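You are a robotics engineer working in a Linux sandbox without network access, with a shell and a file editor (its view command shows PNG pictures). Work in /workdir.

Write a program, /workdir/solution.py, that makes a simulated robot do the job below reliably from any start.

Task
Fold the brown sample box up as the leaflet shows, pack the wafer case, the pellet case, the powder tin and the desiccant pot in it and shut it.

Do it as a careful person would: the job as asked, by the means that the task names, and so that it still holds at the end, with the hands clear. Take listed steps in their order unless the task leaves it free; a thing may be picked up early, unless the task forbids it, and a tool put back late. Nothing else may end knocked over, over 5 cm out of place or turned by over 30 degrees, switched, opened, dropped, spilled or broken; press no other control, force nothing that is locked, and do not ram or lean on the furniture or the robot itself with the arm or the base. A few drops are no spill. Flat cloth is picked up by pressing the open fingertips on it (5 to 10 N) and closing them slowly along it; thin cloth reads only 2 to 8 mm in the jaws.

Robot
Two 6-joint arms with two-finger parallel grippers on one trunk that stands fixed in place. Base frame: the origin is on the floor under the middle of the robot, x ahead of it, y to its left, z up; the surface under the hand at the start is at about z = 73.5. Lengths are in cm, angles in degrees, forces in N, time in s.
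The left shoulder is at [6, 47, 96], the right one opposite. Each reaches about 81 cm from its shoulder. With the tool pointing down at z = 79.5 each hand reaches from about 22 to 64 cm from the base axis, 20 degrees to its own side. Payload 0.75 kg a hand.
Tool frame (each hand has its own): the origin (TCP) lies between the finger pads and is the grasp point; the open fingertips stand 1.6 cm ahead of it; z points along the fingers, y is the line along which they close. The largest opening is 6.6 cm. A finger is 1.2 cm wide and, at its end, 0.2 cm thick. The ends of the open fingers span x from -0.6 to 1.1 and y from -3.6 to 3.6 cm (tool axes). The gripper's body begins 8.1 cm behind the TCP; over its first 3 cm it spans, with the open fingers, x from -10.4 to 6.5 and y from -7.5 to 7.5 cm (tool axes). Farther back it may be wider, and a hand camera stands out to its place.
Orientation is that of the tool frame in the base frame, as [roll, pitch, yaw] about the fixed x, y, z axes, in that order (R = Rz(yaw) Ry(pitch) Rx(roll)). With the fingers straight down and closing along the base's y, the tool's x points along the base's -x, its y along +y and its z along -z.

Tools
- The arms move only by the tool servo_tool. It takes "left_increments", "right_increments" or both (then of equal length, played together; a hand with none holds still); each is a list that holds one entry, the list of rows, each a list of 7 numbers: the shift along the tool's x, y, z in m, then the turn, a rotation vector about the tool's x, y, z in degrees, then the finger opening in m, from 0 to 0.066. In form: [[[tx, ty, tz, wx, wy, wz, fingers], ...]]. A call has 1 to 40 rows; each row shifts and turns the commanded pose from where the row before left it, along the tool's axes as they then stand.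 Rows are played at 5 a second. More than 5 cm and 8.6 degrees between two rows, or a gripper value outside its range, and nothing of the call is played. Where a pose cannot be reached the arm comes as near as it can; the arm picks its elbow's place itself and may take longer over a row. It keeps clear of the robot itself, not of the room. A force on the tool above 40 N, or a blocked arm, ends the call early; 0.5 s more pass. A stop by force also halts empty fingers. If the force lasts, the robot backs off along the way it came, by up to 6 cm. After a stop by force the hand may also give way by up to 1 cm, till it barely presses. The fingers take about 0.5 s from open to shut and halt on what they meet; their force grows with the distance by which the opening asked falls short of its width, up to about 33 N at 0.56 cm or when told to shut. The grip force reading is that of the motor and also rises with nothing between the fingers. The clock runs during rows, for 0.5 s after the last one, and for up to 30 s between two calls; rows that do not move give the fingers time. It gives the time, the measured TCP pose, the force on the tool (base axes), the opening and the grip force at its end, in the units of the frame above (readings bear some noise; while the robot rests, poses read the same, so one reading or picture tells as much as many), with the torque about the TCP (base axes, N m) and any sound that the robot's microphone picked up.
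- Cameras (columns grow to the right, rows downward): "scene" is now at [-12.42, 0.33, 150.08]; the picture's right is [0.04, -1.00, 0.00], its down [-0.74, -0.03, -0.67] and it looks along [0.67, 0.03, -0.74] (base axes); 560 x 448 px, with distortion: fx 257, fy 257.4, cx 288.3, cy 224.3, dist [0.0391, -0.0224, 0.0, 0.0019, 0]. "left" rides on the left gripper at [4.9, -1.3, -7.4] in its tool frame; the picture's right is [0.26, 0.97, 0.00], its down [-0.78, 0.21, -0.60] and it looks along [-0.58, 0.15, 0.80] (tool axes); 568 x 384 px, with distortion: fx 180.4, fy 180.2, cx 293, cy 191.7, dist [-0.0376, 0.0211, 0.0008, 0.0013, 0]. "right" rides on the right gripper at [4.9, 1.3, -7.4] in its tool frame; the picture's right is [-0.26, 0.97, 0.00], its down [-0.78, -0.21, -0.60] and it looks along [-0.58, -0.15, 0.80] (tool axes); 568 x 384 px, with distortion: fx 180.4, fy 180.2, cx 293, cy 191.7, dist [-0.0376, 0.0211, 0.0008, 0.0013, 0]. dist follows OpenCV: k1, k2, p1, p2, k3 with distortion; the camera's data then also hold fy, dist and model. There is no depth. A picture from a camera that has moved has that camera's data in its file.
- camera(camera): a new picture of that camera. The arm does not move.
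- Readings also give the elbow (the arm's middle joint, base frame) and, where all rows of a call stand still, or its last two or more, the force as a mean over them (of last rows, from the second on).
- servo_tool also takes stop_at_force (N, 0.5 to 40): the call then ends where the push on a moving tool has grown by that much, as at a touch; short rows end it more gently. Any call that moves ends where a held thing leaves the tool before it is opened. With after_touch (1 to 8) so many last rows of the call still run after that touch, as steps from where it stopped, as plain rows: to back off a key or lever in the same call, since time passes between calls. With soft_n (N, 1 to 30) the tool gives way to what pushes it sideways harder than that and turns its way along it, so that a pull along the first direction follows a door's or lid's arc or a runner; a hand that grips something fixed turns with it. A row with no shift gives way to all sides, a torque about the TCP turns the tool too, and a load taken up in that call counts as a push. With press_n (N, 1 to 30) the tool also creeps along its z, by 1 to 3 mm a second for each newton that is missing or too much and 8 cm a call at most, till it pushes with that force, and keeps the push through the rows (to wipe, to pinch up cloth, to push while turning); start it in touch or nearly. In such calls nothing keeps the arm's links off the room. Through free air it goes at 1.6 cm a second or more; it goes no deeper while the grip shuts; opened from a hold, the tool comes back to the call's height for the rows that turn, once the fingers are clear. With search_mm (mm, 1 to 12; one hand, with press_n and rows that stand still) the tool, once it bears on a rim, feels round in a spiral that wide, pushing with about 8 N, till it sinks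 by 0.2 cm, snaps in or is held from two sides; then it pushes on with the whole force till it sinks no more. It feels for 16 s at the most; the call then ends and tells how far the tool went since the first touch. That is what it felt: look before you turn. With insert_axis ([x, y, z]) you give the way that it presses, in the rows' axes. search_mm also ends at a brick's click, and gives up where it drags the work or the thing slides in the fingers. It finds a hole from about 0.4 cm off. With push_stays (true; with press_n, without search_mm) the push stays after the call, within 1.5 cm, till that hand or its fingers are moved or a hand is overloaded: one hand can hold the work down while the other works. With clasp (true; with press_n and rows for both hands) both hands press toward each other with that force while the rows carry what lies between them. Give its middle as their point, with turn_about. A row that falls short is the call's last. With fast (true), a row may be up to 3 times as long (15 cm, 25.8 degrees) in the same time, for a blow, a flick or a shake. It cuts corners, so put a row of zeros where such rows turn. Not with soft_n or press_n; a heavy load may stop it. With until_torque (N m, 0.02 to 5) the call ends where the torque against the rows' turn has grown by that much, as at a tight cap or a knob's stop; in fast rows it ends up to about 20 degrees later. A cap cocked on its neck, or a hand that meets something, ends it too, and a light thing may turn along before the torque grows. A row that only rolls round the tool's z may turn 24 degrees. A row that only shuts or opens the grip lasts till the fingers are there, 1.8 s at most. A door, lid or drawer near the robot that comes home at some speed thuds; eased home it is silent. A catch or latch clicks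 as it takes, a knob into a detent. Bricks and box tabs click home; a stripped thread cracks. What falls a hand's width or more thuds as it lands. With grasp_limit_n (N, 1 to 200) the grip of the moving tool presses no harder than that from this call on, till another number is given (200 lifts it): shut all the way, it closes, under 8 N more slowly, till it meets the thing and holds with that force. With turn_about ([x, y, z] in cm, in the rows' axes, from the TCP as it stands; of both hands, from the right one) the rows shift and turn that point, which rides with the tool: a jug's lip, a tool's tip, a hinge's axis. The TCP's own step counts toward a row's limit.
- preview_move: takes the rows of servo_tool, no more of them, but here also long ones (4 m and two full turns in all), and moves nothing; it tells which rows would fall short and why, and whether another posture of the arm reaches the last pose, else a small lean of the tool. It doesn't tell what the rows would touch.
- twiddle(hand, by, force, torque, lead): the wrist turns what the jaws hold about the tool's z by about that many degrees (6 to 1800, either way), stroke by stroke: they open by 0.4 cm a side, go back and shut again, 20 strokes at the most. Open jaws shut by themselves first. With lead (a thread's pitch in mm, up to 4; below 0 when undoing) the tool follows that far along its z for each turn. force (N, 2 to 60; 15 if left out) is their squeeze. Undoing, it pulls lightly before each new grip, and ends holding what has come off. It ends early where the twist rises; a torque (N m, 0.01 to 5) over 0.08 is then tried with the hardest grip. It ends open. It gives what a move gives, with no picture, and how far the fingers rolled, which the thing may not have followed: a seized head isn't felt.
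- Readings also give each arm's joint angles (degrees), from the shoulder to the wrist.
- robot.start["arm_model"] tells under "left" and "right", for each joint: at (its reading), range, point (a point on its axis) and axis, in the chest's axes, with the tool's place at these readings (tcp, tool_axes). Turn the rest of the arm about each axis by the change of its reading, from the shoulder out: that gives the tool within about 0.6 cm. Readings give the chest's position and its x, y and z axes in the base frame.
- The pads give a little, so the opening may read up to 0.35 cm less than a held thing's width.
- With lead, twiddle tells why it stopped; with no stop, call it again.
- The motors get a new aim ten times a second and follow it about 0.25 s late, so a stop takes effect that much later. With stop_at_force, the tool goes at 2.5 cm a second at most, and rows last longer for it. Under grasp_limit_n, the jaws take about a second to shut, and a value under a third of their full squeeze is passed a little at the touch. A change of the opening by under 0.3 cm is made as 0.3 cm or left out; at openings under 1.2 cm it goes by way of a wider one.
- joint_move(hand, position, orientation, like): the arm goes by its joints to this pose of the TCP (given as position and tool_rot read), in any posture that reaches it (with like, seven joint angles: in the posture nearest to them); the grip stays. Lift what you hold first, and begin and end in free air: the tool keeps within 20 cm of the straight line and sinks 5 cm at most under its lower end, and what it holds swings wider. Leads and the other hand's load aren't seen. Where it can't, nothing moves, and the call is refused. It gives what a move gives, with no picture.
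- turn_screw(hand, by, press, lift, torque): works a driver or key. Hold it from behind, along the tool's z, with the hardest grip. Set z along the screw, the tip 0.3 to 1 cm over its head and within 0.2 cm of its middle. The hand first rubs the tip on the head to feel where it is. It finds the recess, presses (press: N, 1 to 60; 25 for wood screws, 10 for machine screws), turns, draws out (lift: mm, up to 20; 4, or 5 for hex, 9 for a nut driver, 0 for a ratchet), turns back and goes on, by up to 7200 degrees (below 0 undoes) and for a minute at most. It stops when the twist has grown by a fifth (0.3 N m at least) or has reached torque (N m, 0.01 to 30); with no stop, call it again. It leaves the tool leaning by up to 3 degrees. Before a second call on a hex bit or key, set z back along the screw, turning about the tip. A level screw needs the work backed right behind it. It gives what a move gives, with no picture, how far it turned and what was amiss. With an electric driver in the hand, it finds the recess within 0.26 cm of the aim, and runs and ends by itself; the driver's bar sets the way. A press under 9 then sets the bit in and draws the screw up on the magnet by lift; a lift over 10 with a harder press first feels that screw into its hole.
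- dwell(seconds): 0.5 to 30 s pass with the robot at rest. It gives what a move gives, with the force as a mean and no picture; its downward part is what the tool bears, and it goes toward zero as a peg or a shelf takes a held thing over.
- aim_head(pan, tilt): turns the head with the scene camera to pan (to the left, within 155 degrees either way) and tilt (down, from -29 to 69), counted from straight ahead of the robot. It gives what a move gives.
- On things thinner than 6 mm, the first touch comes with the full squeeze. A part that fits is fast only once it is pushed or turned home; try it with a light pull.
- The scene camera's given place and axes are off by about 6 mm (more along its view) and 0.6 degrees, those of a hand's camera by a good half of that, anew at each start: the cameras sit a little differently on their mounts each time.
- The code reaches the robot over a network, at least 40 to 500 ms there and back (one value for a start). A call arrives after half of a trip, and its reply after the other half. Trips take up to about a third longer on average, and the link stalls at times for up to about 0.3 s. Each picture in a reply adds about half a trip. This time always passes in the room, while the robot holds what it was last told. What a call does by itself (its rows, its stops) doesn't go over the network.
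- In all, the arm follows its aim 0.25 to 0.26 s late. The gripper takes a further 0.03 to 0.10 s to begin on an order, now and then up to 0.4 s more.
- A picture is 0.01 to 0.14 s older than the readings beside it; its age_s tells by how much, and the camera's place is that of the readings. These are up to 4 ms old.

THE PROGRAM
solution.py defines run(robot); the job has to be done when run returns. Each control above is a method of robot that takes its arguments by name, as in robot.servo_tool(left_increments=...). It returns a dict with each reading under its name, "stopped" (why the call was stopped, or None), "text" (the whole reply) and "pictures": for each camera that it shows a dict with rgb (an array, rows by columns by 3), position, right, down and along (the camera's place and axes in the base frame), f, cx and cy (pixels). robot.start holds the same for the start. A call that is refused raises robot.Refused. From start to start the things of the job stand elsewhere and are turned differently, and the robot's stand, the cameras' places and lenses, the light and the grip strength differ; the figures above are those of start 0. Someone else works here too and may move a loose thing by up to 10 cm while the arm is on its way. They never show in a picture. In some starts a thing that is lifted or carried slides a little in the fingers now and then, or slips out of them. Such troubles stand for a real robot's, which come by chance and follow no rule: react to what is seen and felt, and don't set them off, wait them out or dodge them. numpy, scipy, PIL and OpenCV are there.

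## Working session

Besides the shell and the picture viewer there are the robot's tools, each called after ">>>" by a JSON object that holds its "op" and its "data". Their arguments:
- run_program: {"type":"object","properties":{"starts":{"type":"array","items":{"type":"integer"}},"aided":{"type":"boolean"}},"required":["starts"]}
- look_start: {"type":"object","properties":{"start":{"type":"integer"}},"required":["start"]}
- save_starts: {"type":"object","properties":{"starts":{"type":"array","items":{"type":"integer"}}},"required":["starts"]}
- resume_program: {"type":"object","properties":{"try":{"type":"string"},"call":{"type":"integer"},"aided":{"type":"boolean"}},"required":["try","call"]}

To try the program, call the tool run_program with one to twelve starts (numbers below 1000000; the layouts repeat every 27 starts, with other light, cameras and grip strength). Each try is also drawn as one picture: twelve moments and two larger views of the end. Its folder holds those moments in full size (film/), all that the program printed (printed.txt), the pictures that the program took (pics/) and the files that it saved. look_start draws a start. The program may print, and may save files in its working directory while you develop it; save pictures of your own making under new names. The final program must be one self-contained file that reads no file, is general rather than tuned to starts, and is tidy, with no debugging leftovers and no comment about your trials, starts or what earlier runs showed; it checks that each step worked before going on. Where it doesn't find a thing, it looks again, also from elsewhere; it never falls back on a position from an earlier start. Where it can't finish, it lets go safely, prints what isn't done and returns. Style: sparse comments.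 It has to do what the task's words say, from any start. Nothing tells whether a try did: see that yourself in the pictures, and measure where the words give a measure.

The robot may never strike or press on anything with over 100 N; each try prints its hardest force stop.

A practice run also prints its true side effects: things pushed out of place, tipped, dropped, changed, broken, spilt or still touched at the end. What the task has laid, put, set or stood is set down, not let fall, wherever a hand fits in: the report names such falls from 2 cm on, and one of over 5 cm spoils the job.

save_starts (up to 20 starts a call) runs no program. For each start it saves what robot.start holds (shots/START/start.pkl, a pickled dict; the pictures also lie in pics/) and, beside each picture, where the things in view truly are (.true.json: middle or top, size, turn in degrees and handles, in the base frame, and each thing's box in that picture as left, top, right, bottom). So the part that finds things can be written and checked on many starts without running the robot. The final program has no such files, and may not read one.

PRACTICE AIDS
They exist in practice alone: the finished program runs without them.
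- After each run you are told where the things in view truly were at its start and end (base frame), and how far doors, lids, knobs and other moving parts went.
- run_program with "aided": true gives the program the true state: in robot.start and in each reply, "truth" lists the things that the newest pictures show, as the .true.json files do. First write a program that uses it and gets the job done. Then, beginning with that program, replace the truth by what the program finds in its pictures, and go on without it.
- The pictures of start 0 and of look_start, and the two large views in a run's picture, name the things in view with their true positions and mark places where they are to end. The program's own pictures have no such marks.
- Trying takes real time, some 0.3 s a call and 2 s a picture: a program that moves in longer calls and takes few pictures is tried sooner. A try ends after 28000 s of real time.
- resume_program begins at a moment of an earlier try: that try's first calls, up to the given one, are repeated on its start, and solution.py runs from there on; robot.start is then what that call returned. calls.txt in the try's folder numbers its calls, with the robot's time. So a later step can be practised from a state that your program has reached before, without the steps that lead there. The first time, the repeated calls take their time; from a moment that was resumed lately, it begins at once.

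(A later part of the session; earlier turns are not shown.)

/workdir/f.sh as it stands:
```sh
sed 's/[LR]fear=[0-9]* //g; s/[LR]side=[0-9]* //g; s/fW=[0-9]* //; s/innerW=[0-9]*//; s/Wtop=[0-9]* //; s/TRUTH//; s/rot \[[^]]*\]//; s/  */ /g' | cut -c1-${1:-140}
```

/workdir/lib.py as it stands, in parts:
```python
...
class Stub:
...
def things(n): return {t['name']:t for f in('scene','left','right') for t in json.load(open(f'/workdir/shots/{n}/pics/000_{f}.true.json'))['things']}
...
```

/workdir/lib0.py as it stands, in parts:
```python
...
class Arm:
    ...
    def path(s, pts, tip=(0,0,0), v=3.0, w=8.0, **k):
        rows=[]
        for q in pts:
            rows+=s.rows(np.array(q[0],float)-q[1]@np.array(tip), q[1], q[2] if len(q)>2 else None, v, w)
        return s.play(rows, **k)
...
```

>>> {"op": "run_program", "data": {"starts": [27,28,31,34,42,44], "aided": true}}

```text
start 27: the program crashed; ended at 3 s after 2 calls; force stops 0; side effects: none; picture: runs/034_start27/film.png
truly, at the start (base frame, cm): brown sample box middle [45.7, 13.6, 73.6], turned -169.0 degrees; wafer case middle [57.3, 34.9, 74.4], turned 119.0 degrees; brown sample box inside top [45.8, 13.4, 73.8], turned -169.0 degrees; pellet case middle [50.2, 45.5, 74.4], turned 161.0 degrees; powder tin middle [55.1, -35.3, 74.5], turned -173.0 degrees; desiccant pot middle [42.0, -20.1, 74.5], turned 95.0 degrees; brown sample box right lid wing middle [40.2, -7.8, 73.6], turned to 0.0 degrees (shut 90.0, open 0.0); brown sample box right back ear middle [37.3, 1.7, 73.6], turned to 0.0 degrees (shut 90.0, open 0.0); brown sample box lid middle [49.5, -5.7, 73.6], turned to 0.0 degrees (shut 90.0, open 0.0); brown sample box inner wall middle [42.7, 28.8, 73.6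], turned to 0.0 degrees (shut 90.0, open 0.0); brown sample box wall top middle [43.3, 26.1, 73.6], turned to -0.0 degrees (shut 90.0, open 0.0); brown sample box front wall middle [43.8, 23.4, 73.6], turned to -0.0 degrees (shut 90.0, open 0.0); brown sample box lid flap middle [51.2, -14.6, 73.6], turned to 0.0 degrees (shut 90.0, open 0.0); brown sample box right front ear middle [33.4, 21.6, 73.6], turned to -0.0 degrees (shut 90.0, open 0.0); brown sample box back wall middle [47.7, 3.7, 73.6], turned to -0.0 degrees (shut 90.0, open 0.0); brown sample box right side middle [35.4, 11.5, 73.6], turned to -0.0 degrees (shut 90.0, open 0.0)
truly, at the end (base frame, cm): brown sample box middle [45.7, 13.6, 73.6], turned -169.0 degrees; wafer case middle [57.3, 34.9, 74.4], turned 119.0 degrees; brown sample box inside top [45.8, 13.4, 73.8], turned -169.0 degrees; pellet case middle [50.2, 45.5, 74.4], turned 161.0 degrees; powder tin middle [55.1, -35.3, 74.5], turned -173.0 degrees; desiccant pot middle [42.0, -20.1, 74.5], turned 95.0 degrees; brown sample box inner wall middle [42.7, 28.8, 73.6], turned to 0.0 degrees (shut 90.0, open 0.0); brown sample box wall top middle [43.3, 26.1, 73.6], turned to -0.0 degrees (shut 90.0, open 0.0); brown sample box right front ear middle [33.4, 21.6, 73.6], turned to -0.0 degrees (shut 90.0, open 0.0); brown sample box front wall middle [43.8, 23.4, 73.6], turned to -0.0 degrees (shut 90.0, open 0.0); brown sample box left front ear middle [54.1, 25.6, 73.6], turned to -0.0 degrees (shut 90.0, open 0.0); column lid middle [56.1, 69.5, 74.5], turned -180.0 degrees; relief valve middle [63.0, 61.5, 75.5], turned -180.0 degrees; brown sample box right side middle [35.4, 11.5, 73.6], turned to -0.0 degrees (shut 90.0, open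 0.0); brown sample box lid flap middle [51.2, -14.6, 73.6], turned to 0.0 degrees (shut 90.0, open 0.0)
truly, parts that move: brown sample box right lid wing turns from 90 (shut) to 0 (open) degrees: 0 at the start, 0 to 0 on the way, 0 at the end; brown sample box right back ear turns from 90 (shut) to 0 (open) degrees: 0 at the start, 0 to 0 on the way, 0 at the end; brown sample box lid turns from 90 (shut) to 0 (open) degrees: 0 at the start, 0 to 0 on the way, 0 at the end; brown sample box inner wall turns from 90 (shut) to 0 (open) degrees: 0 at the start, 0 to 0 on the way, 0 at the end; brown sample box wall top turns from 90 (shut) to 0 (open) degrees: -0 at the start, -0 to -0 on the way, -0 at the end; brown sample box front wall turns from 90 (shut) to 0 (open) degrees: -0 at the start, -0 to -0 on the way, -0 at the end; brown sample box lid flap turns from 90 (shut) to 0 (open) degrees: 0 at the start, 0 to 0 on the way, 0 at the end; brown sample box right front ear turns from 90 (shut) to 0 (open) degrees: -0 at the start, -0 to -0 on the way, -0 at the end
Traceback (most recent call last):
  File "solution.py", line 613, in run
    say('share',J.calibrate(),J.box.pose,TRUTH['brown sample box'])
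                ~~~~~~~~~~~^^
  File "solution.py", line 571, in calibrate
    self.box = self.eyes.search(self.aside())
                                ~~~~~~~~~~^^
  File "solution.py", line 564, in aside
    return self.eyes.take(self.eyes.head)[0]
           ~~~~~~~~~~~~~~^^^^^^^^^^^^^^^^
  File "solution.py", line 608, in _take
    with open('views.pkl','ab') as f: pickle.dump(dict(name=h.name,q=h.q,error=h.error,truth=o.get('truth'),time=o['time'],gap=getattr(h,'opening',0)),f)
                                                                                                                 ~^^^^^^^^
KeyError: 'time'

start 28: the program crashed; ended at 4 s after 2 calls; force stops 0; side effects: none; picture: runs/034_start28/film.png
truly, at the start (base frame, cm): brown sample box middle [46.7, 19.8, 73.6], turned -1.0 degrees; wafer case middle [31.0, 33.3, 74.4], turned -71.0 degrees; brown sample box inside top [46.7, 20.0, 73.8], turned -1.0 degrees; pellet case middle [34.4, 54.0, 74.4], turned 169.0 degrees; powder tin middle [48.7, -22.9, 74.5], turned -118.0 degrees; desiccant pot middle [34.0, 2.4, 74.5], turned 149.0 degrees; brown sample box left lid wing middle [37.5, 39.8, 73.6], turned to 0.0 degrees (shut 90.0, open 0.0); brown sample box left back ear middle [36.3, 29.9, 73.6], turned to 0.0 degrees (shut 90.0, open 0.0); brown sample box lid middle [47.0, 39.4, 73.6], turned to 0.0 degrees (shut 90.0, open 0.0); brown sample box left front ear middle [36.1, 9.7, 73.6], turned to -0.0 degrees (shut 90.0, open 0.0); brown sample box lid flap middle [47.1, 48.5, 73.6], turned to 0.0 degrees (shut 90.0, open 0.0); brown sample box back wall middle [46.9, 29.9, 73.6], turned to -0.0 degrees (shut 90.0, open 0.0); brown sample box inner wall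 middle [46.5, 4.3, 73.6], turned to 0.0 degrees (shut 90.0, open 0.0); brown sample box wall top middle [46.6, 7.0, 73.6], turned to -0.0 degrees (shut 90.0, open 0.0); brown sample box left side middle [36.2, 19.9, 73.6], turned to -0.0 degrees (shut 90.0, open 0.0); brown sample box front wall middle [46.6, 9.7, 73.6], turned to -0.0 degrees (shut 90.0, open 0.0)
truly, at the end (base frame, cm): brown sample box middle [46.7, 19.8, 73.6], turned -1.0 degrees; wafer case middle [31.0, 33.3, 74.4], turned -71.0 degrees; brown sample box inside top [46.7, 20.0, 73.8], turned -1.0 degrees; pellet case middle [34.4, 54.0, 74.4], turned 169.0 degrees; powder tin middle [48.7, -22.9, 74.5], turned -118.0 degrees; desiccant pot middle [34.0, 2.4, 74.5], turned 149.0 degrees; brown sample box left lid wing middle [37.5, 39.8, 73.6], turned to 0.0 degrees (shut 90.0, open 0.0); brown sample box lid flap middle [47.1, 48.5, 73.6], turned to 0.0 degrees (shut 90.0, open 0.0); brown sample box lid middle [47.0, 39.4, 73.6], turned to 0.0 degrees (shut 90.0, open 0.0); brown sample box left back ear middle [36.3, 29.9, 73.6], turned to 0.0 degrees (shut 90.0, open 0.0); brown sample box back wall middle [46.9, 29.9, 73.6], turned to -0.0 degrees (shut 90.0, open 0.0); brown sample box right lid wing middle [56.6, 39.6, 73.6], turned to 0.0 degrees (shut 90.0, open 0.0); brown sample box left side middle [36.2, 19.9, 73.6], turned to -0.0 degrees (shut 90.0, open 0.0); brown sample box right back ear middle [57.4, 29.7, 73.6], turned to 0.0 degrees (shut 90.0, open 0.0); brown sample box right side middle [57.3, 19.6, 73.6], turned to -0.0 degrees (shut 90.0, open 0.0); brown sample box left front ear middle [36.1, 9.7, 73.6], turned to -0.0 degrees (shut 90.0, open 0.0)
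truly, parts that move: brown sample box left lid wing turns from 90 (shut) to 0 (open) degrees: 0 at the start, 0 to 0 on the way, 0 at the end; brown sample box left back ear turns from 90 (shut) to 0 (open) degrees: 0 at the start, 0 to 0 on the way, 0 at the end; brown sample box lid turns from 90 (shut) to 0 (open) degrees: 0 at the start, 0 to 0 on the way, 0 at the end; brown sample box left front ear turns from 90 (shut) to 0 (open) degrees: -0 at the start, -0 to -0 on the way, -0 at the end; brown sample box lid flap turns from 90 (shut) to 0 (open) degrees: 0 at the start, 0 to 0 on the way, 0 at the end; brown sample box back wall turns from 90 (shut) to 0 (open) degrees: -0 at the start, -0 to -0 on the way, -0 at the end; brown sample box inner wall turns from 90 (shut) to 0 (open) degrees: 0 at the start, 0 to 0 on the way, 0 at the end; brown sample box wall top turns from 90 (shut) to 0 (open) degrees: -0 at the start, -0 to -0 on the way, -0 at the end
Traceback (most recent call last):
  File "solution.py", line 613, in run
    say('share',J.calibrate(),J.box.pose,TRUTH['brown sample box'])
                ~~~~~~~~~~~^^
  File "solution.py", line 571, in calibrate
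    self.box = self.eyes.search(self.aside())
                                ~~~~~~~~~~^^
  File "solution.py", line 564, in aside
    return self.eyes.take(self.eyes.head)[0]
           ~~~~~~~~~~~~~~^^^^^^^^^^^^^^^^
  File "solution.py", line 608, in _take
    with open('views.pkl','ab') as f: pickle.dump(dict(name=h.name,q=h.q,error=h.error,truth=o.get('truth'),time=o['time'],gap=getattr(h,'opening',0)),f)
                                                                                                                 ~^^^^^^^^
KeyError: 'time'

start 31: the program crashed; ended at 3 s after 2 calls; force stops 0; side effects: none; picture: runs/034_start31/film.png
truly, at the start (base frame, cm): brown sample box middle [44.4, 3.1, 73.6], turned 31.0 degrees; wafer case middle [62.8, 38.1, 74.4], turned 130.0 degrees; brown sample box inside top [44.4, 3.3, 73.8], turned 31.0 degrees; pellet case middle [52.8, 53.3, 74.4], turned 126.0 degrees; powder tin middle [49.0, -32.5, 74.5], turned 89.0 degrees; desiccant pot middle [42.7, -25.6, 74.5], turned 63.0 degrees; brown sample box left front ear middle [40.7, -11.1, 73.6], turned to -0.0 degrees (shut 90.0, open 0.0); brown sample box left side middle [35.4, -2.3, 73.6], turned to 0.0 degrees (shut 90.0, open 0.0); brown sample box right lid wing middle [42.4, 25.1, 73.6], turned to 0.0 degrees (shut 90.0, open 0.0); brown sample box front wall middle [49.6, -5.5, 73.6], turned to -0.0 degrees (shut 90.0, open 0.0); brown sample box left back ear middle [30.3, 6.3, 73.6], turned to 0.0 degrees (shut 90.0, open 0.0); brown sample box wall top middle [51.0, -7.8, 73.6], turned to -0.0 degrees (shut 90.0, open 0.0); brown sample box inner wall middle [52.4, -10.2, 73.6], turned to 0.0 degrees (shut 90.0, open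 0.0); brown sample box right back ear middle [48.3, 17.2, 73.6], turned to 0.0 degrees (shut 90.0, open 0.0); brown sample box lid middle [34.4, 20.0, 73.6], turned to -0.0 degrees (shut 90.0, open 0.0); brown sample box lid flap middle [29.7, 27.8, 73.6], turned to 0.0 degrees (shut 90.0, open 0.0)
truly, at the end (base frame, cm): brown sample box middle [44.4, 3.1, 73.6], turned 31.0 degrees; wafer case middle [62.8, 38.1, 74.4], turned 130.0 degrees; brown sample box inside top [44.4, 3.3, 73.8], turned 31.0 degrees; pellet case middle [52.8, 53.3, 74.4], turned 126.0 degrees; powder tin middle [49.0, -32.5, 74.5], turned 89.0 degrees; desiccant pot middle [42.7, -25.6, 74.5], turned 63.0 degrees; brown sample box lid flap middle [29.7, 27.8, 73.6], turned to 0.0 degrees (shut 90.0, open 0.0); brown sample box right lid wing middle [42.4, 25.1, 73.6], turned to 0.0 degrees (shut 90.0, open 0.0); brown sample box lid middle [34.4, 20.0, 73.6], turned to -0.0 degrees (shut 90.0, open 0.0); brown sample box left lid wing middle [26.0, 15.3, 73.6], turned to 0.0 degrees (shut 90.0, open 0.0); brown sample box right back ear middle [48.3, 17.2, 73.6], turned to 0.0 degrees (shut 90.0, open 0.0); column lid middle [56.1, 74.5, 74.5], turned 180.0 degrees; brown sample box back wall middle [39.3, 11.8, 73.6], turned to -0.0 degrees (shut 90.0, open 0.0); brown sample box left front ear middle [40.7, -11.1, 73.6], turned to -0.0 degrees (shut 90.0, open 0.0)
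truly, parts that move: brown sample box left front ear turns from 90 (shut) to 0 (open) degrees: -0 at the start, -0 to -0 on the way, -0 at the end; brown sample box left side turns from 90 (shut) to 0 (open) degrees: 0 at the start, 0 to 0 on the way, 0 at the end; brown sample box right lid wing turns from 90 (shut) to 0 (open) degrees: 0 at the start, 0 to 0 on the way, 0 at the end; brown sample box front wall turns from 90 (shut) to 0 (open) degrees: -0 at the start, -0 to -0 on the way, -0 at the end; brown sample box left back ear turns from 90 (shut) to 0 (open) degrees: 0 at the start, 0 to 0 on the way, 0 at the end; brown sample box wall top turns from 90 (shut) to 0 (open) degrees: -0 at the start, -0 to -0 on the way, -0 at the end; brown sample box inner wall turns from 90 (shut) to 0 (open) degrees: 0 at the start, 0 to 0 on the way, 0 at the end; brown sample box right back ear turns from 90 (shut) to 0 (open) degrees: 0 at the start, 0 to 0 on the way, 0 at the end
Traceback (most recent call last):
  File "solution.py", line 613, in run
    say('share',J.calibrate(),J.box.pose,TRUTH['brown sample box'])
                ~~~~~~~~~~~^^
  File "solution.py", line 571, in calibrate
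    self.box = self.eyes.search(self.aside())
                                ~~~~~~~~~~^^
  File "solution.py", line 564, in aside
    return self.eyes.take(self.eyes.head)[0]
           ~~~~~~~~~~~~~~^^^^^^^^^^^^^^^^
  File "solution.py", line 608, in _take
    with open('views.pkl','ab') as f: pickle.dump(dict(name=h.name,q=h.q,error=h.error,truth=o.get('truth'),time=o['time'],gap=getattr(h,'opening',0)),f)
                                                                                                                 ~^^^^^^^^
KeyError: 'time'

start 34: the program crashed; ended at 3 s after 2 calls; force stops 0; side effects: none; picture: runs/034_start34/film.png
truly, at the start (base frame, cm): brown sample box middle [42.4, 1.6, 73.6], turned 12.0 degrees; wafer case middle [63.0, 23.7, 74.4], turned -105.0 degrees; brown sample box inside top [42.4, 1.8, 73.8], turned 12.0 degrees; pellet case middle [54.7, 34.1, 74.4], turned 39.0 degrees; powder tin middle [51.5, -33.8, 74.5], turned -53.0 degrees; desiccant pot middle [33.9, -27.4, 74.5], turned 42.0 degrees; brown sample box lid middle [38.2, 20.8, 73.6], turned to 0.0 degrees (shut 90.0, open 0.0); brown sample box back wall middle [40.3, 11.5, 73.6], turned to -0.0 degrees (shut 90.0, open 0.0); brown sample box left lid wing middle [28.9, 19.1, 73.6], turned to 0.0 degrees (shut 90.0, open 0.0); brown sample box lid flap middle [36.3, 29.7, 73.6], turned to 0.0 degrees (shut 90.0, open 0.0); brown sample box right lid wing middle [47.5, 23.2, 73.6], turned to 0.0 degrees (shut 90.0, open 0.0); brown sample box left back ear middle [30.0, 9.2, 73.6], turned to 0.0 degrees (shut 90.0, open 0.0); brown sample box left front ear middle [34.3, -10.6, 73.6], turned to -0.0 degrees (shut 90.0, open 0.0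); brown sample box right back ear middle [50.6, 13.7, 73.6], turned to 0.0 degrees (shut 90.0, open 0.0); brown sample box left side middle [32.1, -0.6, 73.6], turned to 0.0 degrees (shut 90.0, open 0.0); brown sample box wall top middle [45.2, -10.9, 73.6], turned to -0.0 degrees (shut 90.0, open 0.0)
truly, at the end (base frame, cm): brown sample box middle [42.4, 1.6, 73.6], turned 12.0 degrees; wafer case middle [63.0, 23.7, 74.4], turned -105.0 degrees; brown sample box inside top [42.4, 1.8, 73.8], turned 12.0 degrees; pellet case middle [54.7, 34.1, 74.4], turned 39.0 degrees; powder tin middle [51.5, -33.8, 74.5], turned -53.0 degrees; desiccant pot middle [33.9, -27.4, 74.5], turned 42.0 degrees; brown sample box lid flap middle [36.3, 29.7, 73.6], turned to 0.0 degrees (shut 90.0, open 0.0); column lid middle [56.1, 59.5, 74.5], turned 180.0 degrees; brown sample box lid middle [38.2, 20.8, 73.6], turned to 0.0 degrees (shut 90.0, open 0.0); brown sample box left lid wing middle [28.9, 19.1, 73.6], turned to 0.0 degrees (shut 90.0, open 0.0); brown sample box right lid wing middle [47.5, 23.2, 73.6], turned to 0.0 degrees (shut 90.0, open 0.0); relief valve middle [63.0, 51.5, 75.5], turned 180.0 degrees; column lid middle [64.3, 59.5, 74.5], turned 180.0 degrees; brown sample box back wall middle [40.3, 11.5, 73.6], turned to -0.0 degrees (shut 90.0, open 0.0); brown sample box inner wall middle [45.8, -13.5, 73.6], turned to 0.0 degrees (shut 90.0, open 0.0); brown sample box left front ear middle [34.3, -10.6, 73.6], turned to -0.0 degrees (shut 90.0, open 0.0)
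truly, parts that move: brown sample box lid turns from 90 (shut) to 0 (open) degrees: 0 at the start, 0 to 0 on the way, 0 at the end; brown sample box back wall turns from 90 (shut) to 0 (open) degrees: -0 at the start, -0 to -0 on the way, -0 at the end; brown sample box left lid wing turns from 90 (shut) to 0 (open) degrees: 0 at the start, 0 to 0 on the way, 0 at the end; brown sample box lid flap turns from 90 (shut) to 0 (open) degrees: 0 at the start, 0 to 0 on the way, 0 at the end; brown sample box right lid wing turns from 90 (shut) to 0 (open) degrees: 0 at the start, 0 to 0 on the way, 0 at the end; brown sample box left back ear turns from 90 (shut) to 0 (open) degrees: 0 at the start, 0 to 0 on the way, 0 at the end; brown sample box left front ear turns from 90 (shut) to 0 (open) degrees: -0 at the start, -0 to -0 on the way, -0 at the end; brown sample box right back ear turns from 90 (shut) to 0 (open) degrees: 0 at the start, 0 to 0 on the way, 0 at the end
Traceback (most recent call last):
  File "solution.py", line 613, in run
    say('share',J.calibrate(),J.box.pose,TRUTH['brown sample box'])
                ~~~~~~~~~~~^^
  File "solution.py", line 571, in calibrate
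    self.box = self.eyes.search(self.aside())
                                ~~~~~~~~~~^^
  File "solution.py", line 564, in aside
    return self.eyes.take(self.eyes.head)[0]
           ~~~~~~~~~~~~~~^^^^^^^^^^^^^^^^
  File "solution.py", line 608, in _take
    with open('views.pkl','ab') as f: pickle.dump(dict(name=h.name,q=h.q,error=h.error,truth=o.get('truth'),time=o['time'],gap=getattr(h,'opening',0)),f)
                                                                                                                 ~^^^^^^^^
KeyError: 'time'

start 42: the program crashed; ended at 3 s after 2 calls; force stops 0; side effects: none; picture: runs/034_start42/film.png
truly, at the start (base frame, cm): brown sample box middle [40.6, 3.1, 73.6], turned 9.0 degrees; wafer case middle [54.0, 37.8, 74.4], turned 139.0 degrees; brown sample box inside top [40.5, 3.2, 73.8], turned 9.0 degrees; pellet case middle [41.7, 45.6, 74.4], turned 145.0 degrees; powder tin middle [70.8, -23.6, 74.5], turned 25.0 degrees; desiccant pot middle [34.7, -21.2, 74.5], turned -125.0 degrees; brown sample box lid middle [37.4, 22.4, 73.6], turned to 0.0 degrees (shut 90.0, open 0.0); brown sample box left lid wing middle [28.0, 21.2, 73.6], turned to 0.0 degrees (shut 90.0, open 0.0); brown sample box left side middle [30.1, 1.4, 73.6], turned to 0.0 degrees (shut 90.0, open 0.0); brown sample box left front ear middle [31.8, -8.7, 73.6], turned to -0.0 degrees (shut 90.0, open 0.0); brown sample box lid flap middle [35.9, 31.4, 73.6], turned to 0.0 degrees (shut 90.0, open 0.0); brown sample box back wall middle [38.9, 13.0, 73.6], turned to -0.0 degrees (shut 90.0, open 0.0); brown sample box right lid wing middle [46.8, 24.3, 73.6], turned to 0.0 degrees (shut 90.0, open 0.0); brown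 sample box left back ear middle [28.5, 11.3, 73.6], turned to 0.0 degrees (shut 90.0, open 0.0); brown sample box front wall middle [42.2, -6.9, 73.6], turned to -0.0 degrees (shut 90.0, open 0.0); brown sample box right back ear middle [49.4, 14.6, 73.6], turned to 0.0 degrees (shut 90.0, open 0.0)
truly, at the end (base frame, cm): brown sample box middle [40.6, 3.1, 73.6], turned 9.0 degrees; wafer case middle [54.0, 37.8, 74.4], turned 139.0 degrees; brown sample box inside top [40.5, 3.2, 73.8], turned 9.0 degrees; pellet case middle [41.7, 45.6, 74.4], turned 145.0 degrees; powder tin middle [70.8, -23.6, 74.5], turned 25.0 degrees; desiccant pot middle [34.7, -21.2, 74.5], turned -125.0 degrees; brown sample box lid flap middle [35.9, 31.4, 73.6], turned to 0.0 degrees (shut 90.0, open 0.0); brown sample box lid middle [37.4, 22.4, 73.6], turned to 0.0 degrees (shut 90.0, open 0.0); brown sample box left lid wing middle [28.0, 21.2, 73.6], turned to 0.0 degrees (shut 90.0, open 0.0); brown sample box right lid wing middle [46.8, 24.3, 73.6], turned to 0.0 degrees (shut 90.0, open 0.0); column lid middle [56.1, 69.5, 74.5], turned 180.0 degrees; relief valve middle [63.0, 61.5, 75.5], turned 180.0 degrees; brown sample box back wall middle [38.9, 13.0, 73.6], turned to -0.0 degrees (shut 90.0, open 0.0); brown sample box left back ear middle [28.5, 11.3, 73.6], turned to 0.0 degrees (shut 90.0, open 0.0); brown sample box inner wall middle [43.1, -12.3, 73.6], turned to 0.0 degrees (shut 90.0, open 0.0); brown sample box right back ear middle [49.4, 14.6, 73.6], turned to 0.0 degrees (shut 90.0, open 0.0)
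truly, parts that move: brown sample box lid turns from 90 (shut) to 0 (open) degrees: 0 at the start, 0 to 0 on the way, 0 at the end; brown sample box left lid wing turns from 90 (shut) to 0 (open) degrees: 0 at the start, 0 to 0 on the way, 0 at the end; brown sample box left side turns from 90 (shut) to 0 (open) degrees: 0 at the start, 0 to 0 on the way, 0 at the end; brown sample box left front ear turns from 90 (shut) to 0 (open) degrees: -0 at the start, -0 to -0 on the way, -0 at the end; brown sample box lid flap turns from 90 (shut) to 0 (open) degrees: 0 at the start, 0 to 0 on the way, 0 at the end; brown sample box back wall turns from 90 (shut) to 0 (open) degrees: -0 at the start, -0 to -0 on the way, -0 at the end; brown sample box right lid wing turns from 90 (shut) to 0 (open) degrees: 0 at the start, 0 to 0 on the way, 0 at the end; brown sample box left back ear turns from 90 (shut) to 0 (open) degrees: 0 at the start, 0 to 0 on the way, 0 at the end
Traceback (most recent call last):
  File "solution.py", line 613, in run
    say('share',J.calibrate(),J.box.pose,TRUTH['brown sample box'])
                ~~~~~~~~~~~^^
  File "solution.py", line 571, in calibrate
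    self.box = self.eyes.search(self.aside())
                                ~~~~~~~~~~^^
  File "solution.py", line 564, in aside
    return self.eyes.take(self.eyes.head)[0]
           ~~~~~~~~~~~~~~^^^^^^^^^^^^^^^^
  File "solution.py", line 608, in _take
    with open('views.pkl','ab') as f: pickle.dump(dict(name=h.name,q=h.q,error=h.error,truth=o.get('truth'),time=o['time'],gap=getattr(h,'opening',0)),f)
                                                                                                                 ~^^^^^^^^
KeyError: 'time'

start 44: the program crashed; ended at 3 s after 2 calls; force stops 0; side effects: none; picture: runs/034_start44/film.png
truly, at the start (base frame, cm): brown sample box middle [45.5, -12.0, 73.6], turned 7.0 degrees; wafer case middle [38.5, 26.4, 74.4], turned 24.0 degrees; brown sample box inside top [45.5, -11.9, 73.8], turned 7.0 degrees; pellet case middle [62.8, 17.5, 74.4], turned -180.0 degrees; powder tin middle [57.6, -37.8, 74.5], turned 74.0 degrees; desiccant pot middle [44.8, -33.8, 74.5], turned -76.0 degrees; brown sample box left lid wing middle [33.7, 6.7, 73.6], turned to 0.0 degrees (shut 90.0, open 0.0); brown sample box lid middle [43.2, 7.5, 73.6], turned to 0.0 degrees (shut 90.0, open 0.0); brown sample box left back ear middle [33.8, -3.3, 73.6], turned to 0.0 degrees (shut 90.0, open 0.0); brown sample box lid flap middle [42.2, 16.5, 73.6], turned to 0.0 degrees (shut 90.0, open 0.0); brown sample box back wall middle [44.3, -2.0, 73.6], turned to -0.0 degrees (shut 90.0, open 0.0); brown sample box right lid wing middle [52.6, 8.9, 73.6], turned to 0.0 degrees (shut 90.0, open 0.0); brown sample box left front ear middle [36.2, -23.4, 73.6], turned to -0.0 degrees (shut 90.0, open 0.0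); brown sample box inner wall middle [47.3, -27.4, 73.6], turned to 0.0 degrees (shut 90.0, open 0.0); brown sample box left side middle [35.0, -13.3, 73.6], turned to -0.0 degrees (shut 90.0, open 0.0); brown sample box wall top middle [47.0, -24.8, 73.6], turned to -0.0 degrees (shut 90.0, open 0.0)
truly, at the end (base frame, cm): brown sample box middle [45.5, -12.0, 73.6], turned 7.0 degrees; wafer case middle [38.5, 26.4, 74.4], turned 24.0 degrees; brown sample box inside top [45.5, -11.9, 73.8], turned 7.0 degrees; pellet case middle [62.8, 17.5, 74.4], turned -180.0 degrees; powder tin middle [57.6, -37.8, 74.5], turned 74.0 degrees; desiccant pot middle [44.8, -33.8, 74.5], turned -76.0 degrees; brown sample box left front ear middle [36.2, -23.4, 73.6], turned to -0.0 degrees (shut 90.0, open 0.0); brown sample box inner wall middle [47.3, -27.4, 73.6], turned to 0.0 degrees (shut 90.0, open 0.0); column lid middle [56.1, 59.5, 74.5], turned 180.0 degrees; brown sample box wall top middle [47.0, -24.8, 73.6], turned to -0.0 degrees (shut 90.0, open 0.0); brown sample box front wall middle [46.6, -22.0, 73.6], turned to -0.0 degrees (shut 90.0, open 0.0); relief valve middle [63.0, 51.5, 75.5], turned 180.0 degrees; brown sample box lid flap middle [42.2, 16.5, 73.6], turned to 0.0 degrees (shut 90.0, open 0.0); column lid middle [64.3, 59.5, 74.5], turned 180.0 degrees; brown sample box left side middle [35.0, -13.3, 73.6], turned to -0.0 degrees (shut 90.0, open 0.0); brown sample box right front ear middle [57.1, -21.0, 73.6], turned to -0.0 degrees (shut 90.0, open 0.0)
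truly, parts that move: brown sample box left lid wing turns from 90 (shut) to 0 (open) degrees: 0 at the start, 0 to 0 on the way, 0 at the end; brown sample box lid turns from 90 (shut) to 0 (open) degrees: 0 at the start, 0 to 0 on the way, 0 at the end; brown sample box left back ear turns from 90 (shut) to 0 (open) degrees: 0 at the start, 0 to 0 on the way, 0 at the end; brown sample box lid flap turns from 90 (shut) to 0 (open) degrees: 0 at the start, 0 to 0 on the way, 0 at the end; brown sample box back wall turns from 90 (shut) to 0 (open) degrees: -0 at the start, -0 to -0 on the way, -0 at the end; brown sample box right lid wing turns from 90 (shut) to 0 (open) degrees: 0 at the start, 0 to 0 on the way, 0 at the end; brown sample box left front ear turns from 90 (shut) to 0 (open) degrees: -0 at the start, -0 to -0 on the way, -0 at the end; brown sample box inner wall turns from 90 (shut) to 0 (open) degrees: 0 at the start, 0 to 0 on the way, 0 at the end
Traceback (most recent call last):
  File "solution.py", line 613, in run
    say('share',J.calibrate(),J.box.pose,TRUTH['brown sample box'])
                ~~~~~~~~~~~^^
  File "solution.py", line 571, in calibrate
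    self.box = self.eyes.search(self.aside())
                                ~~~~~~~~~~^^
  File "solution.py", line 564, in aside
    return self.eyes.take(self.eyes.head)[0]
           ~~~~~~~~~~~~~~^^^^^^^^^^^^^^^^
  File "solution.py", line 608, in _take
    with open('views.pkl','ab') as f: pickle.dump(dict(name=h.name,q=h.q,error=h.error,truth=o.get('truth'),time=o['time'],gap=getattr(h,'opening',0)),f)
                                                                                                                 ~^^^^^^^^
KeyError: 'time'
```

```bash
cd /workdir; for r in runs/034*; do echo $r; grep -E "share|^left|^right|^scene|#" $r/log.txt | cut -c1-175; done; tail -14 runs/034_start27/log.txt | sh f.sh 100
```

```text
runs/034_start27
runs/034_start28
runs/034_start31
runs/034_start34
runs/034_start42
runs/034_start44
2.6 l aim [32. 47. 22.5] err [0.03 0.05 0.14] push [0. 0. 0.] F [ 6. -1. 1.] gap 6.6 0.0
2.6 r aim [ 32. -47. 22.5] err [ 0.22 -0.01 0.35] push [0. 0. 0.] F [ 5. -0. 1.] gap 6.6 0.0
```

```bash
cd /workdir && sed -i "s/,time=o\['time'\]//" dev0.py && cat core.py geo.py eye.py job0.py dev0.py > solution.py && rm -rf runs/034_start{28,31,34,42,44} && mkdir -p /tmp/m && cd /tmp/m && rm -f log.txt && python3 - <<'E'
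import sys,runpy; sys.path.insert(0,'/workdir')
from lib import *
r=Stub(10); T=list(things(10).values())
r.camera=lambda camera:dict(pictures=r.start['pictures'],truth=T)
r.servo_tool=lambda **k:r.start
r.joint_move=lambda **k:r.start
runpy.run_path('/workdir/solution.py')['run'](r)
E
tail -2 log.txt | cut -c1-80
```

```text
0.0 l  aim [36.  34.9 11.5] err [ -2.71 -25.11  15.21] rot [-0.9 -0.6 -0.8] push
0.0 r  aim [ 36.  -30.9  11.5] err [-3.25 19.31 13.82] rot [-1.  -2.1  2.2] push
```

>>> {"op": "run_program", "data": {"starts": [27,28,42,44], "aided": true}}

```text
start 27: the program ran to its end; ended at 42 s after 42 calls; force stops 0; side effects: none; picture: runs/035_start27/film.png
truly, at the start (base frame, cm): brown sample box middle [45.7, 13.6, 73.6], turned -169.0 degrees; wafer case middle [57.3, 34.9, 74.4], turned 119.0 degrees; brown sample box inside top [45.8, 13.4, 73.8], turned -169.0 degrees; pellet case middle [50.2, 45.5, 74.4], turned 161.0 degrees; powder tin middle [55.1, -35.3, 74.5], turned -173.0 degrees; desiccant pot middle [42.0, -20.1, 74.5], turned 95.0 degrees; brown sample box right lid wing middle [40.2, -7.8, 73.6], turned to 0.0 degrees (shut 90.0, open 0.0); brown sample box right back ear middle [37.3, 1.7, 73.6], turned to 0.0 degrees (shut 90.0, open 0.0); brown sample box lid middle [49.5, -5.7, 73.6], turned to 0.0 degrees (shut 90.0, open 0.0); brown sample box inner wall middle [42.7, 28.8, 73.6], turned to 0.0 degrees (shut 90.0, open 0.0); brown sample box wall top middle [43.3, 26.1, 73.6], turned to -0.0 degrees (shut 90.0, open 0.0); brown sample box front wall middle [43.8, 23.4, 73.6], turned to -0.0 degrees (shut 90.0, open 0.0); brown sample box lid flap middle [51.2, -14.6, 73.6], turned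 to 0.0 degrees (shut 90.0, open 0.0); brown sample box right front ear middle [33.4, 21.6, 73.6], turned to -0.0 degrees (shut 90.0, open 0.0); brown sample box back wall middle [47.7, 3.7, 73.6], turned to -0.0 degrees (shut 90.0, open 0.0); brown sample box right side middle [35.4, 11.5, 73.6], turned to -0.0 degrees (shut 90.0, open 0.0)
truly, at the end (base frame, cm): brown sample box middle [45.7, 13.6, 73.6], turned -169.0 degrees; wafer case middle [57.3, 34.9, 74.4], turned 119.0 degrees; brown sample box inside top [45.8, 13.4, 73.8], turned -169.0 degrees; pellet case middle [50.2, 45.5, 74.4], turned 161.0 degrees; powder tin middle [55.1, -35.3, 74.5], turned -173.0 degrees; desiccant pot middle [42.0, -20.1, 74.5], turned 95.0 degrees; brown sample box inner wall middle [42.7, 28.8, 73.6], turned to 0.0 degrees (shut 90.0, open 0.0); brown sample box wall top middle [43.3, 26.1, 73.6], turned to -0.0 degrees (shut 90.0, open 0.0); brown sample box front wall middle [43.8, 23.4, 73.6], turned to -0.0 degrees (shut 90.0, open 0.0); brown sample box right front ear middle [33.4, 21.6, 73.6], turned to -0.0 degrees (shut 90.0, open 0.0); brown sample box left front ear middle [54.1, 25.6, 73.6], turned to -0.0 degrees (shut 90.0, open 0.0); brown sample box lid flap middle [51.2, -14.6, 73.6], turned to 0.0 degrees (shut 90.0, open 0.0); brown sample box right side middle [35.4, 11.5, 73.6], turned to -0.0 degrees (shut 90.0, open 0.0); brown sample box right lid wing middle [40.2, -7.8, 73.6], turned to 0.0 degrees (shut 90.0, open 0.0); brown sample box left side middle [56.1, 15.6, 73.6], turned to -0.0 degrees (shut 90.0, open 0.0); brown sample box lid middle [49.5, -5.7, 73.6], turned to 0.0 degrees (shut 90.0, open 0.0)
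truly, parts that move: brown sample box right lid wing turns from 90 (shut) to 0 (open) degrees: 0 at the start, 0 to 0 on the way, 0 at the end; brown sample box right back ear turns from 90 (shut) to 0 (open) degrees: 0 at the start, 0 to 0 on the way, 0 at the end; brown sample box lid turns from 90 (shut) to 0 (open) degrees: 0 at the start, 0 to 0 on the way, 0 at the end; brown sample box inner wall turns from 90 (shut) to 0 (open) degrees: 0 at the start, 0 to 0 on the way, 0 at the end; brown sample box wall top turns from 90 (shut) to 0 (open) degrees: -0 at the start, -0 to -0 on the way, -0 at the end; brown sample box front wall turns from 90 (shut) to 0 (open) degrees: -0 at the start, -0 to -0 on the way, -0 at the end; brown sample box lid flap turns from 90 (shut) to 0 (open) degrees: 0 at the start, 0 to 0 on the way, 0 at the end; brown sample box right front ear turns from 90 (shut) to 0 (open) degrees: -0 at the start, -0 to -0 on the way, -0 at the end

start 28: the program ran to its end; ended at 62 s after 42 calls; force stops 0; side effects: none; picture: runs/035_start28/film.png
truly, at the start (base frame, cm): brown sample box middle [46.7, 19.8, 73.6], turned -1.0 degrees; wafer case middle [31.0, 33.3, 74.4], turned -71.0 degrees; brown sample box inside top [46.7, 20.0, 73.8], turned -1.0 degrees; pellet case middle [34.4, 54.0, 74.4], turned 169.0 degrees; powder tin middle [48.7, -22.9, 74.5], turned -118.0 degrees; desiccant pot middle [34.0, 2.4, 74.5], turned 149.0 degrees; brown sample box left lid wing middle [37.5, 39.8, 73.6], turned to 0.0 degrees (shut 90.0, open 0.0); brown sample box left back ear middle [36.3, 29.9, 73.6], turned to 0.0 degrees (shut 90.0, open 0.0); brown sample box lid middle [47.0, 39.4, 73.6], turned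 to 0.0 degrees (shut 90.0, open 0.0); brown sample box left front ear middle [36.1, 9.7, 73.6], turned to -0.0 degrees (shut 90.0, open 0.0); brown sample box lid flap middle [47.1, 48.5, 73.6], turned to 0.0 degrees (shut 90.0, open 0.0); brown sample box back wall middle [46.9, 29.9, 73.6], turned to -0.0 degrees (shut 90.0, open 0.0); brown sample box inner wall middle [46.5, 4.3, 73.6], turned to 0.0 degrees (shut 90.0, open 0.0); brown sample box wall top middle [46.6, 7.0, 73.6], turned to -0.0 degrees (shut 90.0, open 0.0); brown sample box left side middle [36.2, 19.9, 73.6], turned to -0.0 degrees (shut 90.0, open 0.0); brown sample box front wall middle [46.6, 9.7, 73.6], turned to -0.0 degrees (shut 90.0, open 0.0)
truly, at the end (base frame, cm): brown sample box middle [46.7, 19.8, 73.6], turned -1.0 degrees; wafer case middle [31.0, 33.3, 74.4], turned -71.0 degrees; brown sample box inside top [46.7, 20.0, 73.8], turned -1.0 degrees; pellet case middle [34.4, 54.0, 74.4], turned 169.0 degrees; powder tin middle [48.7, -22.9, 74.5], turned -118.0 degrees; desiccant pot middle [34.0, 2.4, 74.5], turned 149.0 degrees; brown sample box left back ear middle [36.3, 29.9, 73.6], turned to 0.0 degrees (shut 90.0, open 0.0); brown sample box left lid wing middle [37.5, 39.8, 73.6], turned to 0.0 degrees (shut 90.0, open 0.0); brown sample box back wall middle [46.9, 29.9, 73.6], turned to -0.0 degrees (shut 90.0, open 0.0); brown sample box lid middle [47.0, 39.4, 73.6], turned to 0.0 degrees (shut 90.0, open 0.0); brown sample box left side middle [36.2, 19.9, 73.6], turned to -0.0 degrees (shut 90.0, open 0.0); brown sample box lid flap middle [47.1, 48.5, 73.6], turned to 0.0 degrees (shut 90.0, open 0.0); brown sample box right lid wing middle [56.6, 39.6,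 73.6], turned to 0.0 degrees (shut 90.0, open 0.0); brown sample box right back ear middle [57.4, 29.7, 73.6], turned to 0.0 degrees (shut 90.0, open 0.0); brown sample box left front ear middle [36.1, 9.7, 73.6], turned to -0.0 degrees (shut 90.0, open 0.0); brown sample box right side middle [57.3, 19.6, 73.6], turned to -0.0 degrees (shut 90.0, open 0.0)
truly, parts that move: brown sample box left lid wing turns from 90 (shut) to 0 (open) degrees: 0 at the start, 0 to 0 on the way, 0 at the end; brown sample box left back ear turns from 90 (shut) to 0 (open) degrees: 0 at the start, 0 to 0 on the way, 0 at the end; brown sample box lid turns from 90 (shut) to 0 (open) degrees: 0 at the start, 0 to 0 on the way, 0 at the end; brown sample box left front ear turns from 90 (shut) to 0 (open) degrees: -0 at the start, -0 to -0 on the way, -0 at the end; brown sample box lid flap turns from 90 (shut) to 0 (open) degrees: 0 at the start, 0 to 0 on the way, 0 at the end; brown sample box back wall turns from 90 (shut) to 0 (open) degrees: -0 at the start, -0 to -0 on the way, -0 at the end; brown sample box inner wall turns from 90 (shut) to 0 (open) degrees: 0 at the start, 0 to 0 on the way, 0 at the end; brown sample box wall top turns from 90 (shut) to 0 (open) degrees: -0 at the start, -0 to -0 on the way, -0 at the end

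start 42: the program ran to its end; ended at 53 s after 42 calls; force stops 0; side effects: none; picture: runs/035_start42/film.png
truly, at the start (base frame, cm): brown sample box middle [40.6, 3.1, 73.6], turned 9.0 degrees; wafer case middle [54.0, 37.8, 74.4], turned 139.0 degrees; brown sample box inside top [40.5, 3.2, 73.8], turned 9.0 degrees; pellet case middle [41.7, 45.6, 74.4], turned 145.0 degrees; powder tin middle [70.8, -23.6, 74.5], turned 25.0 degrees; desiccant pot middle [34.7, -21.2, 74.5], turned -125.0 degrees; brown sample box lid middle [37.4, 22.4, 73.6], turned to 0.0 degrees (shut 90.0, open 0.0); brown sample box left lid wing middle [28.0, 21.2, 73.6], turned to 0.0 degrees (shut 90.0, open 0.0); brown sample box left side middle [30.1, 1.4, 73.6], turned to 0.0 degrees (shut 90.0, open 0.0); brown sample box left front ear middle [31.8, -8.7, 73.6], turned to -0.0 degrees (shut 90.0, open 0.0); brown sample box lid flap middle [35.9, 31.4, 73.6], turned to 0.0 degrees (shut 90.0, open 0.0); brown sample box back wall middle [38.9, 13.0, 73.6], turned to -0.0 degrees (shut 90.0, open 0.0); brown sample box right lid wing middle [46.8, 24.3, 73.6], turned to 0.0 degrees (shut 90.0, open 0.0); brown sample box left back ear middle [28.5, 11.3, 73.6], turned to 0.0 degrees (shut 90.0, open 0.0); brown sample box front wall middle [42.2, -6.9, 73.6], turned to -0.0 degrees (shut 90.0, open 0.0); brown sample box right back ear middle [49.4, 14.6, 73.6], turned to 0.0 degrees (shut 90.0, open 0.0)
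truly, at the end (base frame, cm): brown sample box middle [40.6, 3.1, 73.6], turned 9.0 degrees; wafer case middle [54.0, 37.8, 74.4], turned 139.0 degrees; brown sample box inside top [40.5, 3.2, 73.8], turned 9.0 degrees; pellet case middle [41.7, 45.6, 74.4], turned 145.0 degrees; powder tin middle [70.8, -23.6, 74.5], turned 25.0 degrees; desiccant pot middle [34.7, -21.2, 74.5], turned -125.0 degrees; brown sample box lid flap middle [35.9, 31.4, 73.6], turned to 0.0 degrees (shut 90.0, open 0.0); brown sample box lid middle [37.4, 22.4, 73.6], turned to 0.0 degrees (shut 90.0, open 0.0); brown sample box right lid wing middle [46.8, 24.3, 73.6], turned to 0.0 degrees (shut 90.0, open 0.0); brown sample box left lid wing middle [28.0, 21.2, 73.6], turned to 0.0 degrees (shut 90.0, open 0.0); brown sample box inner wall middle [43.1, -12.3, 73.6], turned to 0.0 degrees (shut 90.0, open 0.0); brown sample box back wall middle [38.9, 13.0, 73.6], turned to -0.0 degrees (shut 90.0, open 0.0); brown sample box wall top middle [42.6, -9.6, 73.6], turned to -0.0 degrees (shut 90.0, open 0.0); brown sample box left front ear middle [31.8, -8.7, 73.6], turned to -0.0 degrees (shut 90.0, open 0.0); brown sample box right back ear middle [49.4, 14.6, 73.6], turned to 0.0 degrees (shut 90.0, open 0.0); brown sample box left back ear middle [28.5, 11.3, 73.6], turned to 0.0 degrees (shut 90.0, open 0.0)
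truly, parts that move: brown sample box lid turns from 90 (shut) to 0 (open) degrees: 0 at the start, 0 to 0 on the way, 0 at the end; brown sample box left lid wing turns from 90 (shut) to 0 (open) degrees: 0 at the start, 0 to 0 on the way, 0 at the end; brown sample box left side turns from 90 (shut) to 0 (open) degrees: 0 at the start, 0 to 0 on the way, 0 at the end; brown sample box left front ear turns from 90 (shut) to 0 (open) degrees: -0 at the start, -0 to -0 on the way, -0 at the end; brown sample box lid flap turns from 90 (shut) to 0 (open) degrees: 0 at the start, 0 to 0 on the way, 0 at the end; brown sample box back wall turns from 90 (shut) to 0 (open) degrees: -0 at the start, -0 to -0 on the way, -0 at the end; brown sample box right lid wing turns from 90 (shut) to 0 (open) degrees: 0 at the start, 0 to 0 on the way, 0 at the end; brown sample box left back ear turns from 90 (shut) to 0 (open) degrees: 0 at the start, 0 to 0 on the way, 0 at the end

start 44: the program ran to its end; ended at 58 s after 42 calls; force stops 0; side effects: none; picture: runs/035_start44/film.png
truly, at the start (base frame, cm): brown sample box middle [45.5, -12.0, 73.6], turned 7.0 degrees; wafer case middle [38.5, 26.4, 74.4], turned 24.0 degrees; brown sample box inside top [45.5, -11.9, 73.8], turned 7.0 degrees; pellet case middle [62.8, 17.5, 74.4], turned -180.0 degrees; powder tin middle [57.6, -37.8, 74.5], turned 74.0 degrees; desiccant pot middle [44.8, -33.8, 74.5], turned -76.0 degrees; brown sample box left lid wing middle [33.7, 6.7, 73.6], turned to 0.0 degrees (shut 90.0, open 0.0); brown sample box lid middle [43.2, 7.5, 73.6], turned to 0.0 degrees (shut 90.0, open 0.0); brown sample box left back ear middle [33.8, -3.3, 73.6], turned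 to 0.0 degrees (shut 90.0, open 0.0); brown sample box lid flap middle [42.2, 16.5, 73.6], turned to 0.0 degrees (shut 90.0, open 0.0); brown sample box back wall middle [44.3, -2.0, 73.6], turned to -0.0 degrees (shut 90.0, open 0.0); brown sample box right lid wing middle [52.6, 8.9, 73.6], turned to 0.0 degrees (shut 90.0, open 0.0); brown sample box left front ear middle [36.2, -23.4, 73.6], turned to -0.0 degrees (shut 90.0, open 0.0); brown sample box inner wall middle [47.3, -27.4, 73.6], turned to 0.0 degrees (shut 90.0, open 0.0); brown sample box left side middle [35.0, -13.3, 73.6], turned to -0.0 degrees (shut 90.0, open 0.0); brown sample box wall top middle [47.0, -24.8, 73.6], turned to -0.0 degrees (shut 90.0, open 0.0)
truly, at the end (base frame, cm): brown sample box middle [45.5, -12.0, 73.6], turned 7.0 degrees; wafer case middle [38.5, 26.4, 74.4], turned 24.0 degrees; brown sample box inside top [45.5, -11.9, 73.8], turned 7.0 degrees; pellet case middle [62.8, 17.5, 74.4], turned -180.0 degrees; powder tin middle [57.6, -37.8, 74.5], turned 74.0 degrees; desiccant pot middle [44.8, -33.8, 74.5], turned -76.0 degrees; brown sample box left front ear middle [36.2, -23.4, 73.6], turned to -0.0 degrees (shut 90.0, open 0.0); brown sample box inner wall middle [47.3, -27.4, 73.6], turned to 0.0 degrees (shut 90.0, open 0.0); brown sample box wall top middle [47.0, -24.8, 73.6], turned to -0.0 degrees (shut 90.0, open 0.0); brown sample box front wall middle [46.6, -22.0, 73.6], turned to -0.0 degrees (shut 90.0, open 0.0); brown sample box left side middle [35.0, -13.3, 73.6], turned to -0.0 degrees (shut 90.0, open 0.0); brown sample box lid flap middle [42.2, 16.5, 73.6], turned to 0.0 degrees (shut 90.0, open 0.0); brown sample box right front ear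 middle [57.1, -21.0, 73.6], turned to -0.0 degrees (shut 90.0, open 0.0); brown sample box left back ear middle [33.8, -3.3, 73.6], turned to 0.0 degrees (shut 90.0, open 0.0); brown sample box lid middle [43.2, 7.5, 73.6], turned to 0.0 degrees (shut 90.0, open 0.0); brown sample box left lid wing middle [33.7, 6.7, 73.6], turned to 0.0 degrees (shut 90.0, open 0.0)
truly, parts that move: brown sample box left lid wing turns from 90 (shut) to 0 (open) degrees: 0 at the start, 0 to 0 on the way, 0 at the end; brown sample box lid turns from 90 (shut) to 0 (open) degrees: 0 at the start, 0 to 0 on the way, 0 at the end; brown sample box left back ear turns from 90 (shut) to 0 (open) degrees: 0 at the start, 0 to 0 on the way, 0 at the end; brown sample box lid flap turns from 90 (shut) to 0 (open) degrees: 0 at the start, 0 to 0 on the way, 0 at the end; brown sample box back wall turns from 90 (shut) to 0 (open) degrees: -0 at the start, -0 to -0 on the way, -0 at the end; brown sample box right lid wing turns from 90 (shut) to 0 (open) degrees: 0 at the start, 0 to 0 on the way, 0 at the end; brown sample box left front ear turns from 90 (shut) to 0 (open) degrees: -0 at the start, -0 to -0 on the way, -0 at the end; brown sample box inner wall turns from 90 (shut) to 0 (open) degrees: 0 at the start, 0 to 0 on the way, 0 at the end
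```

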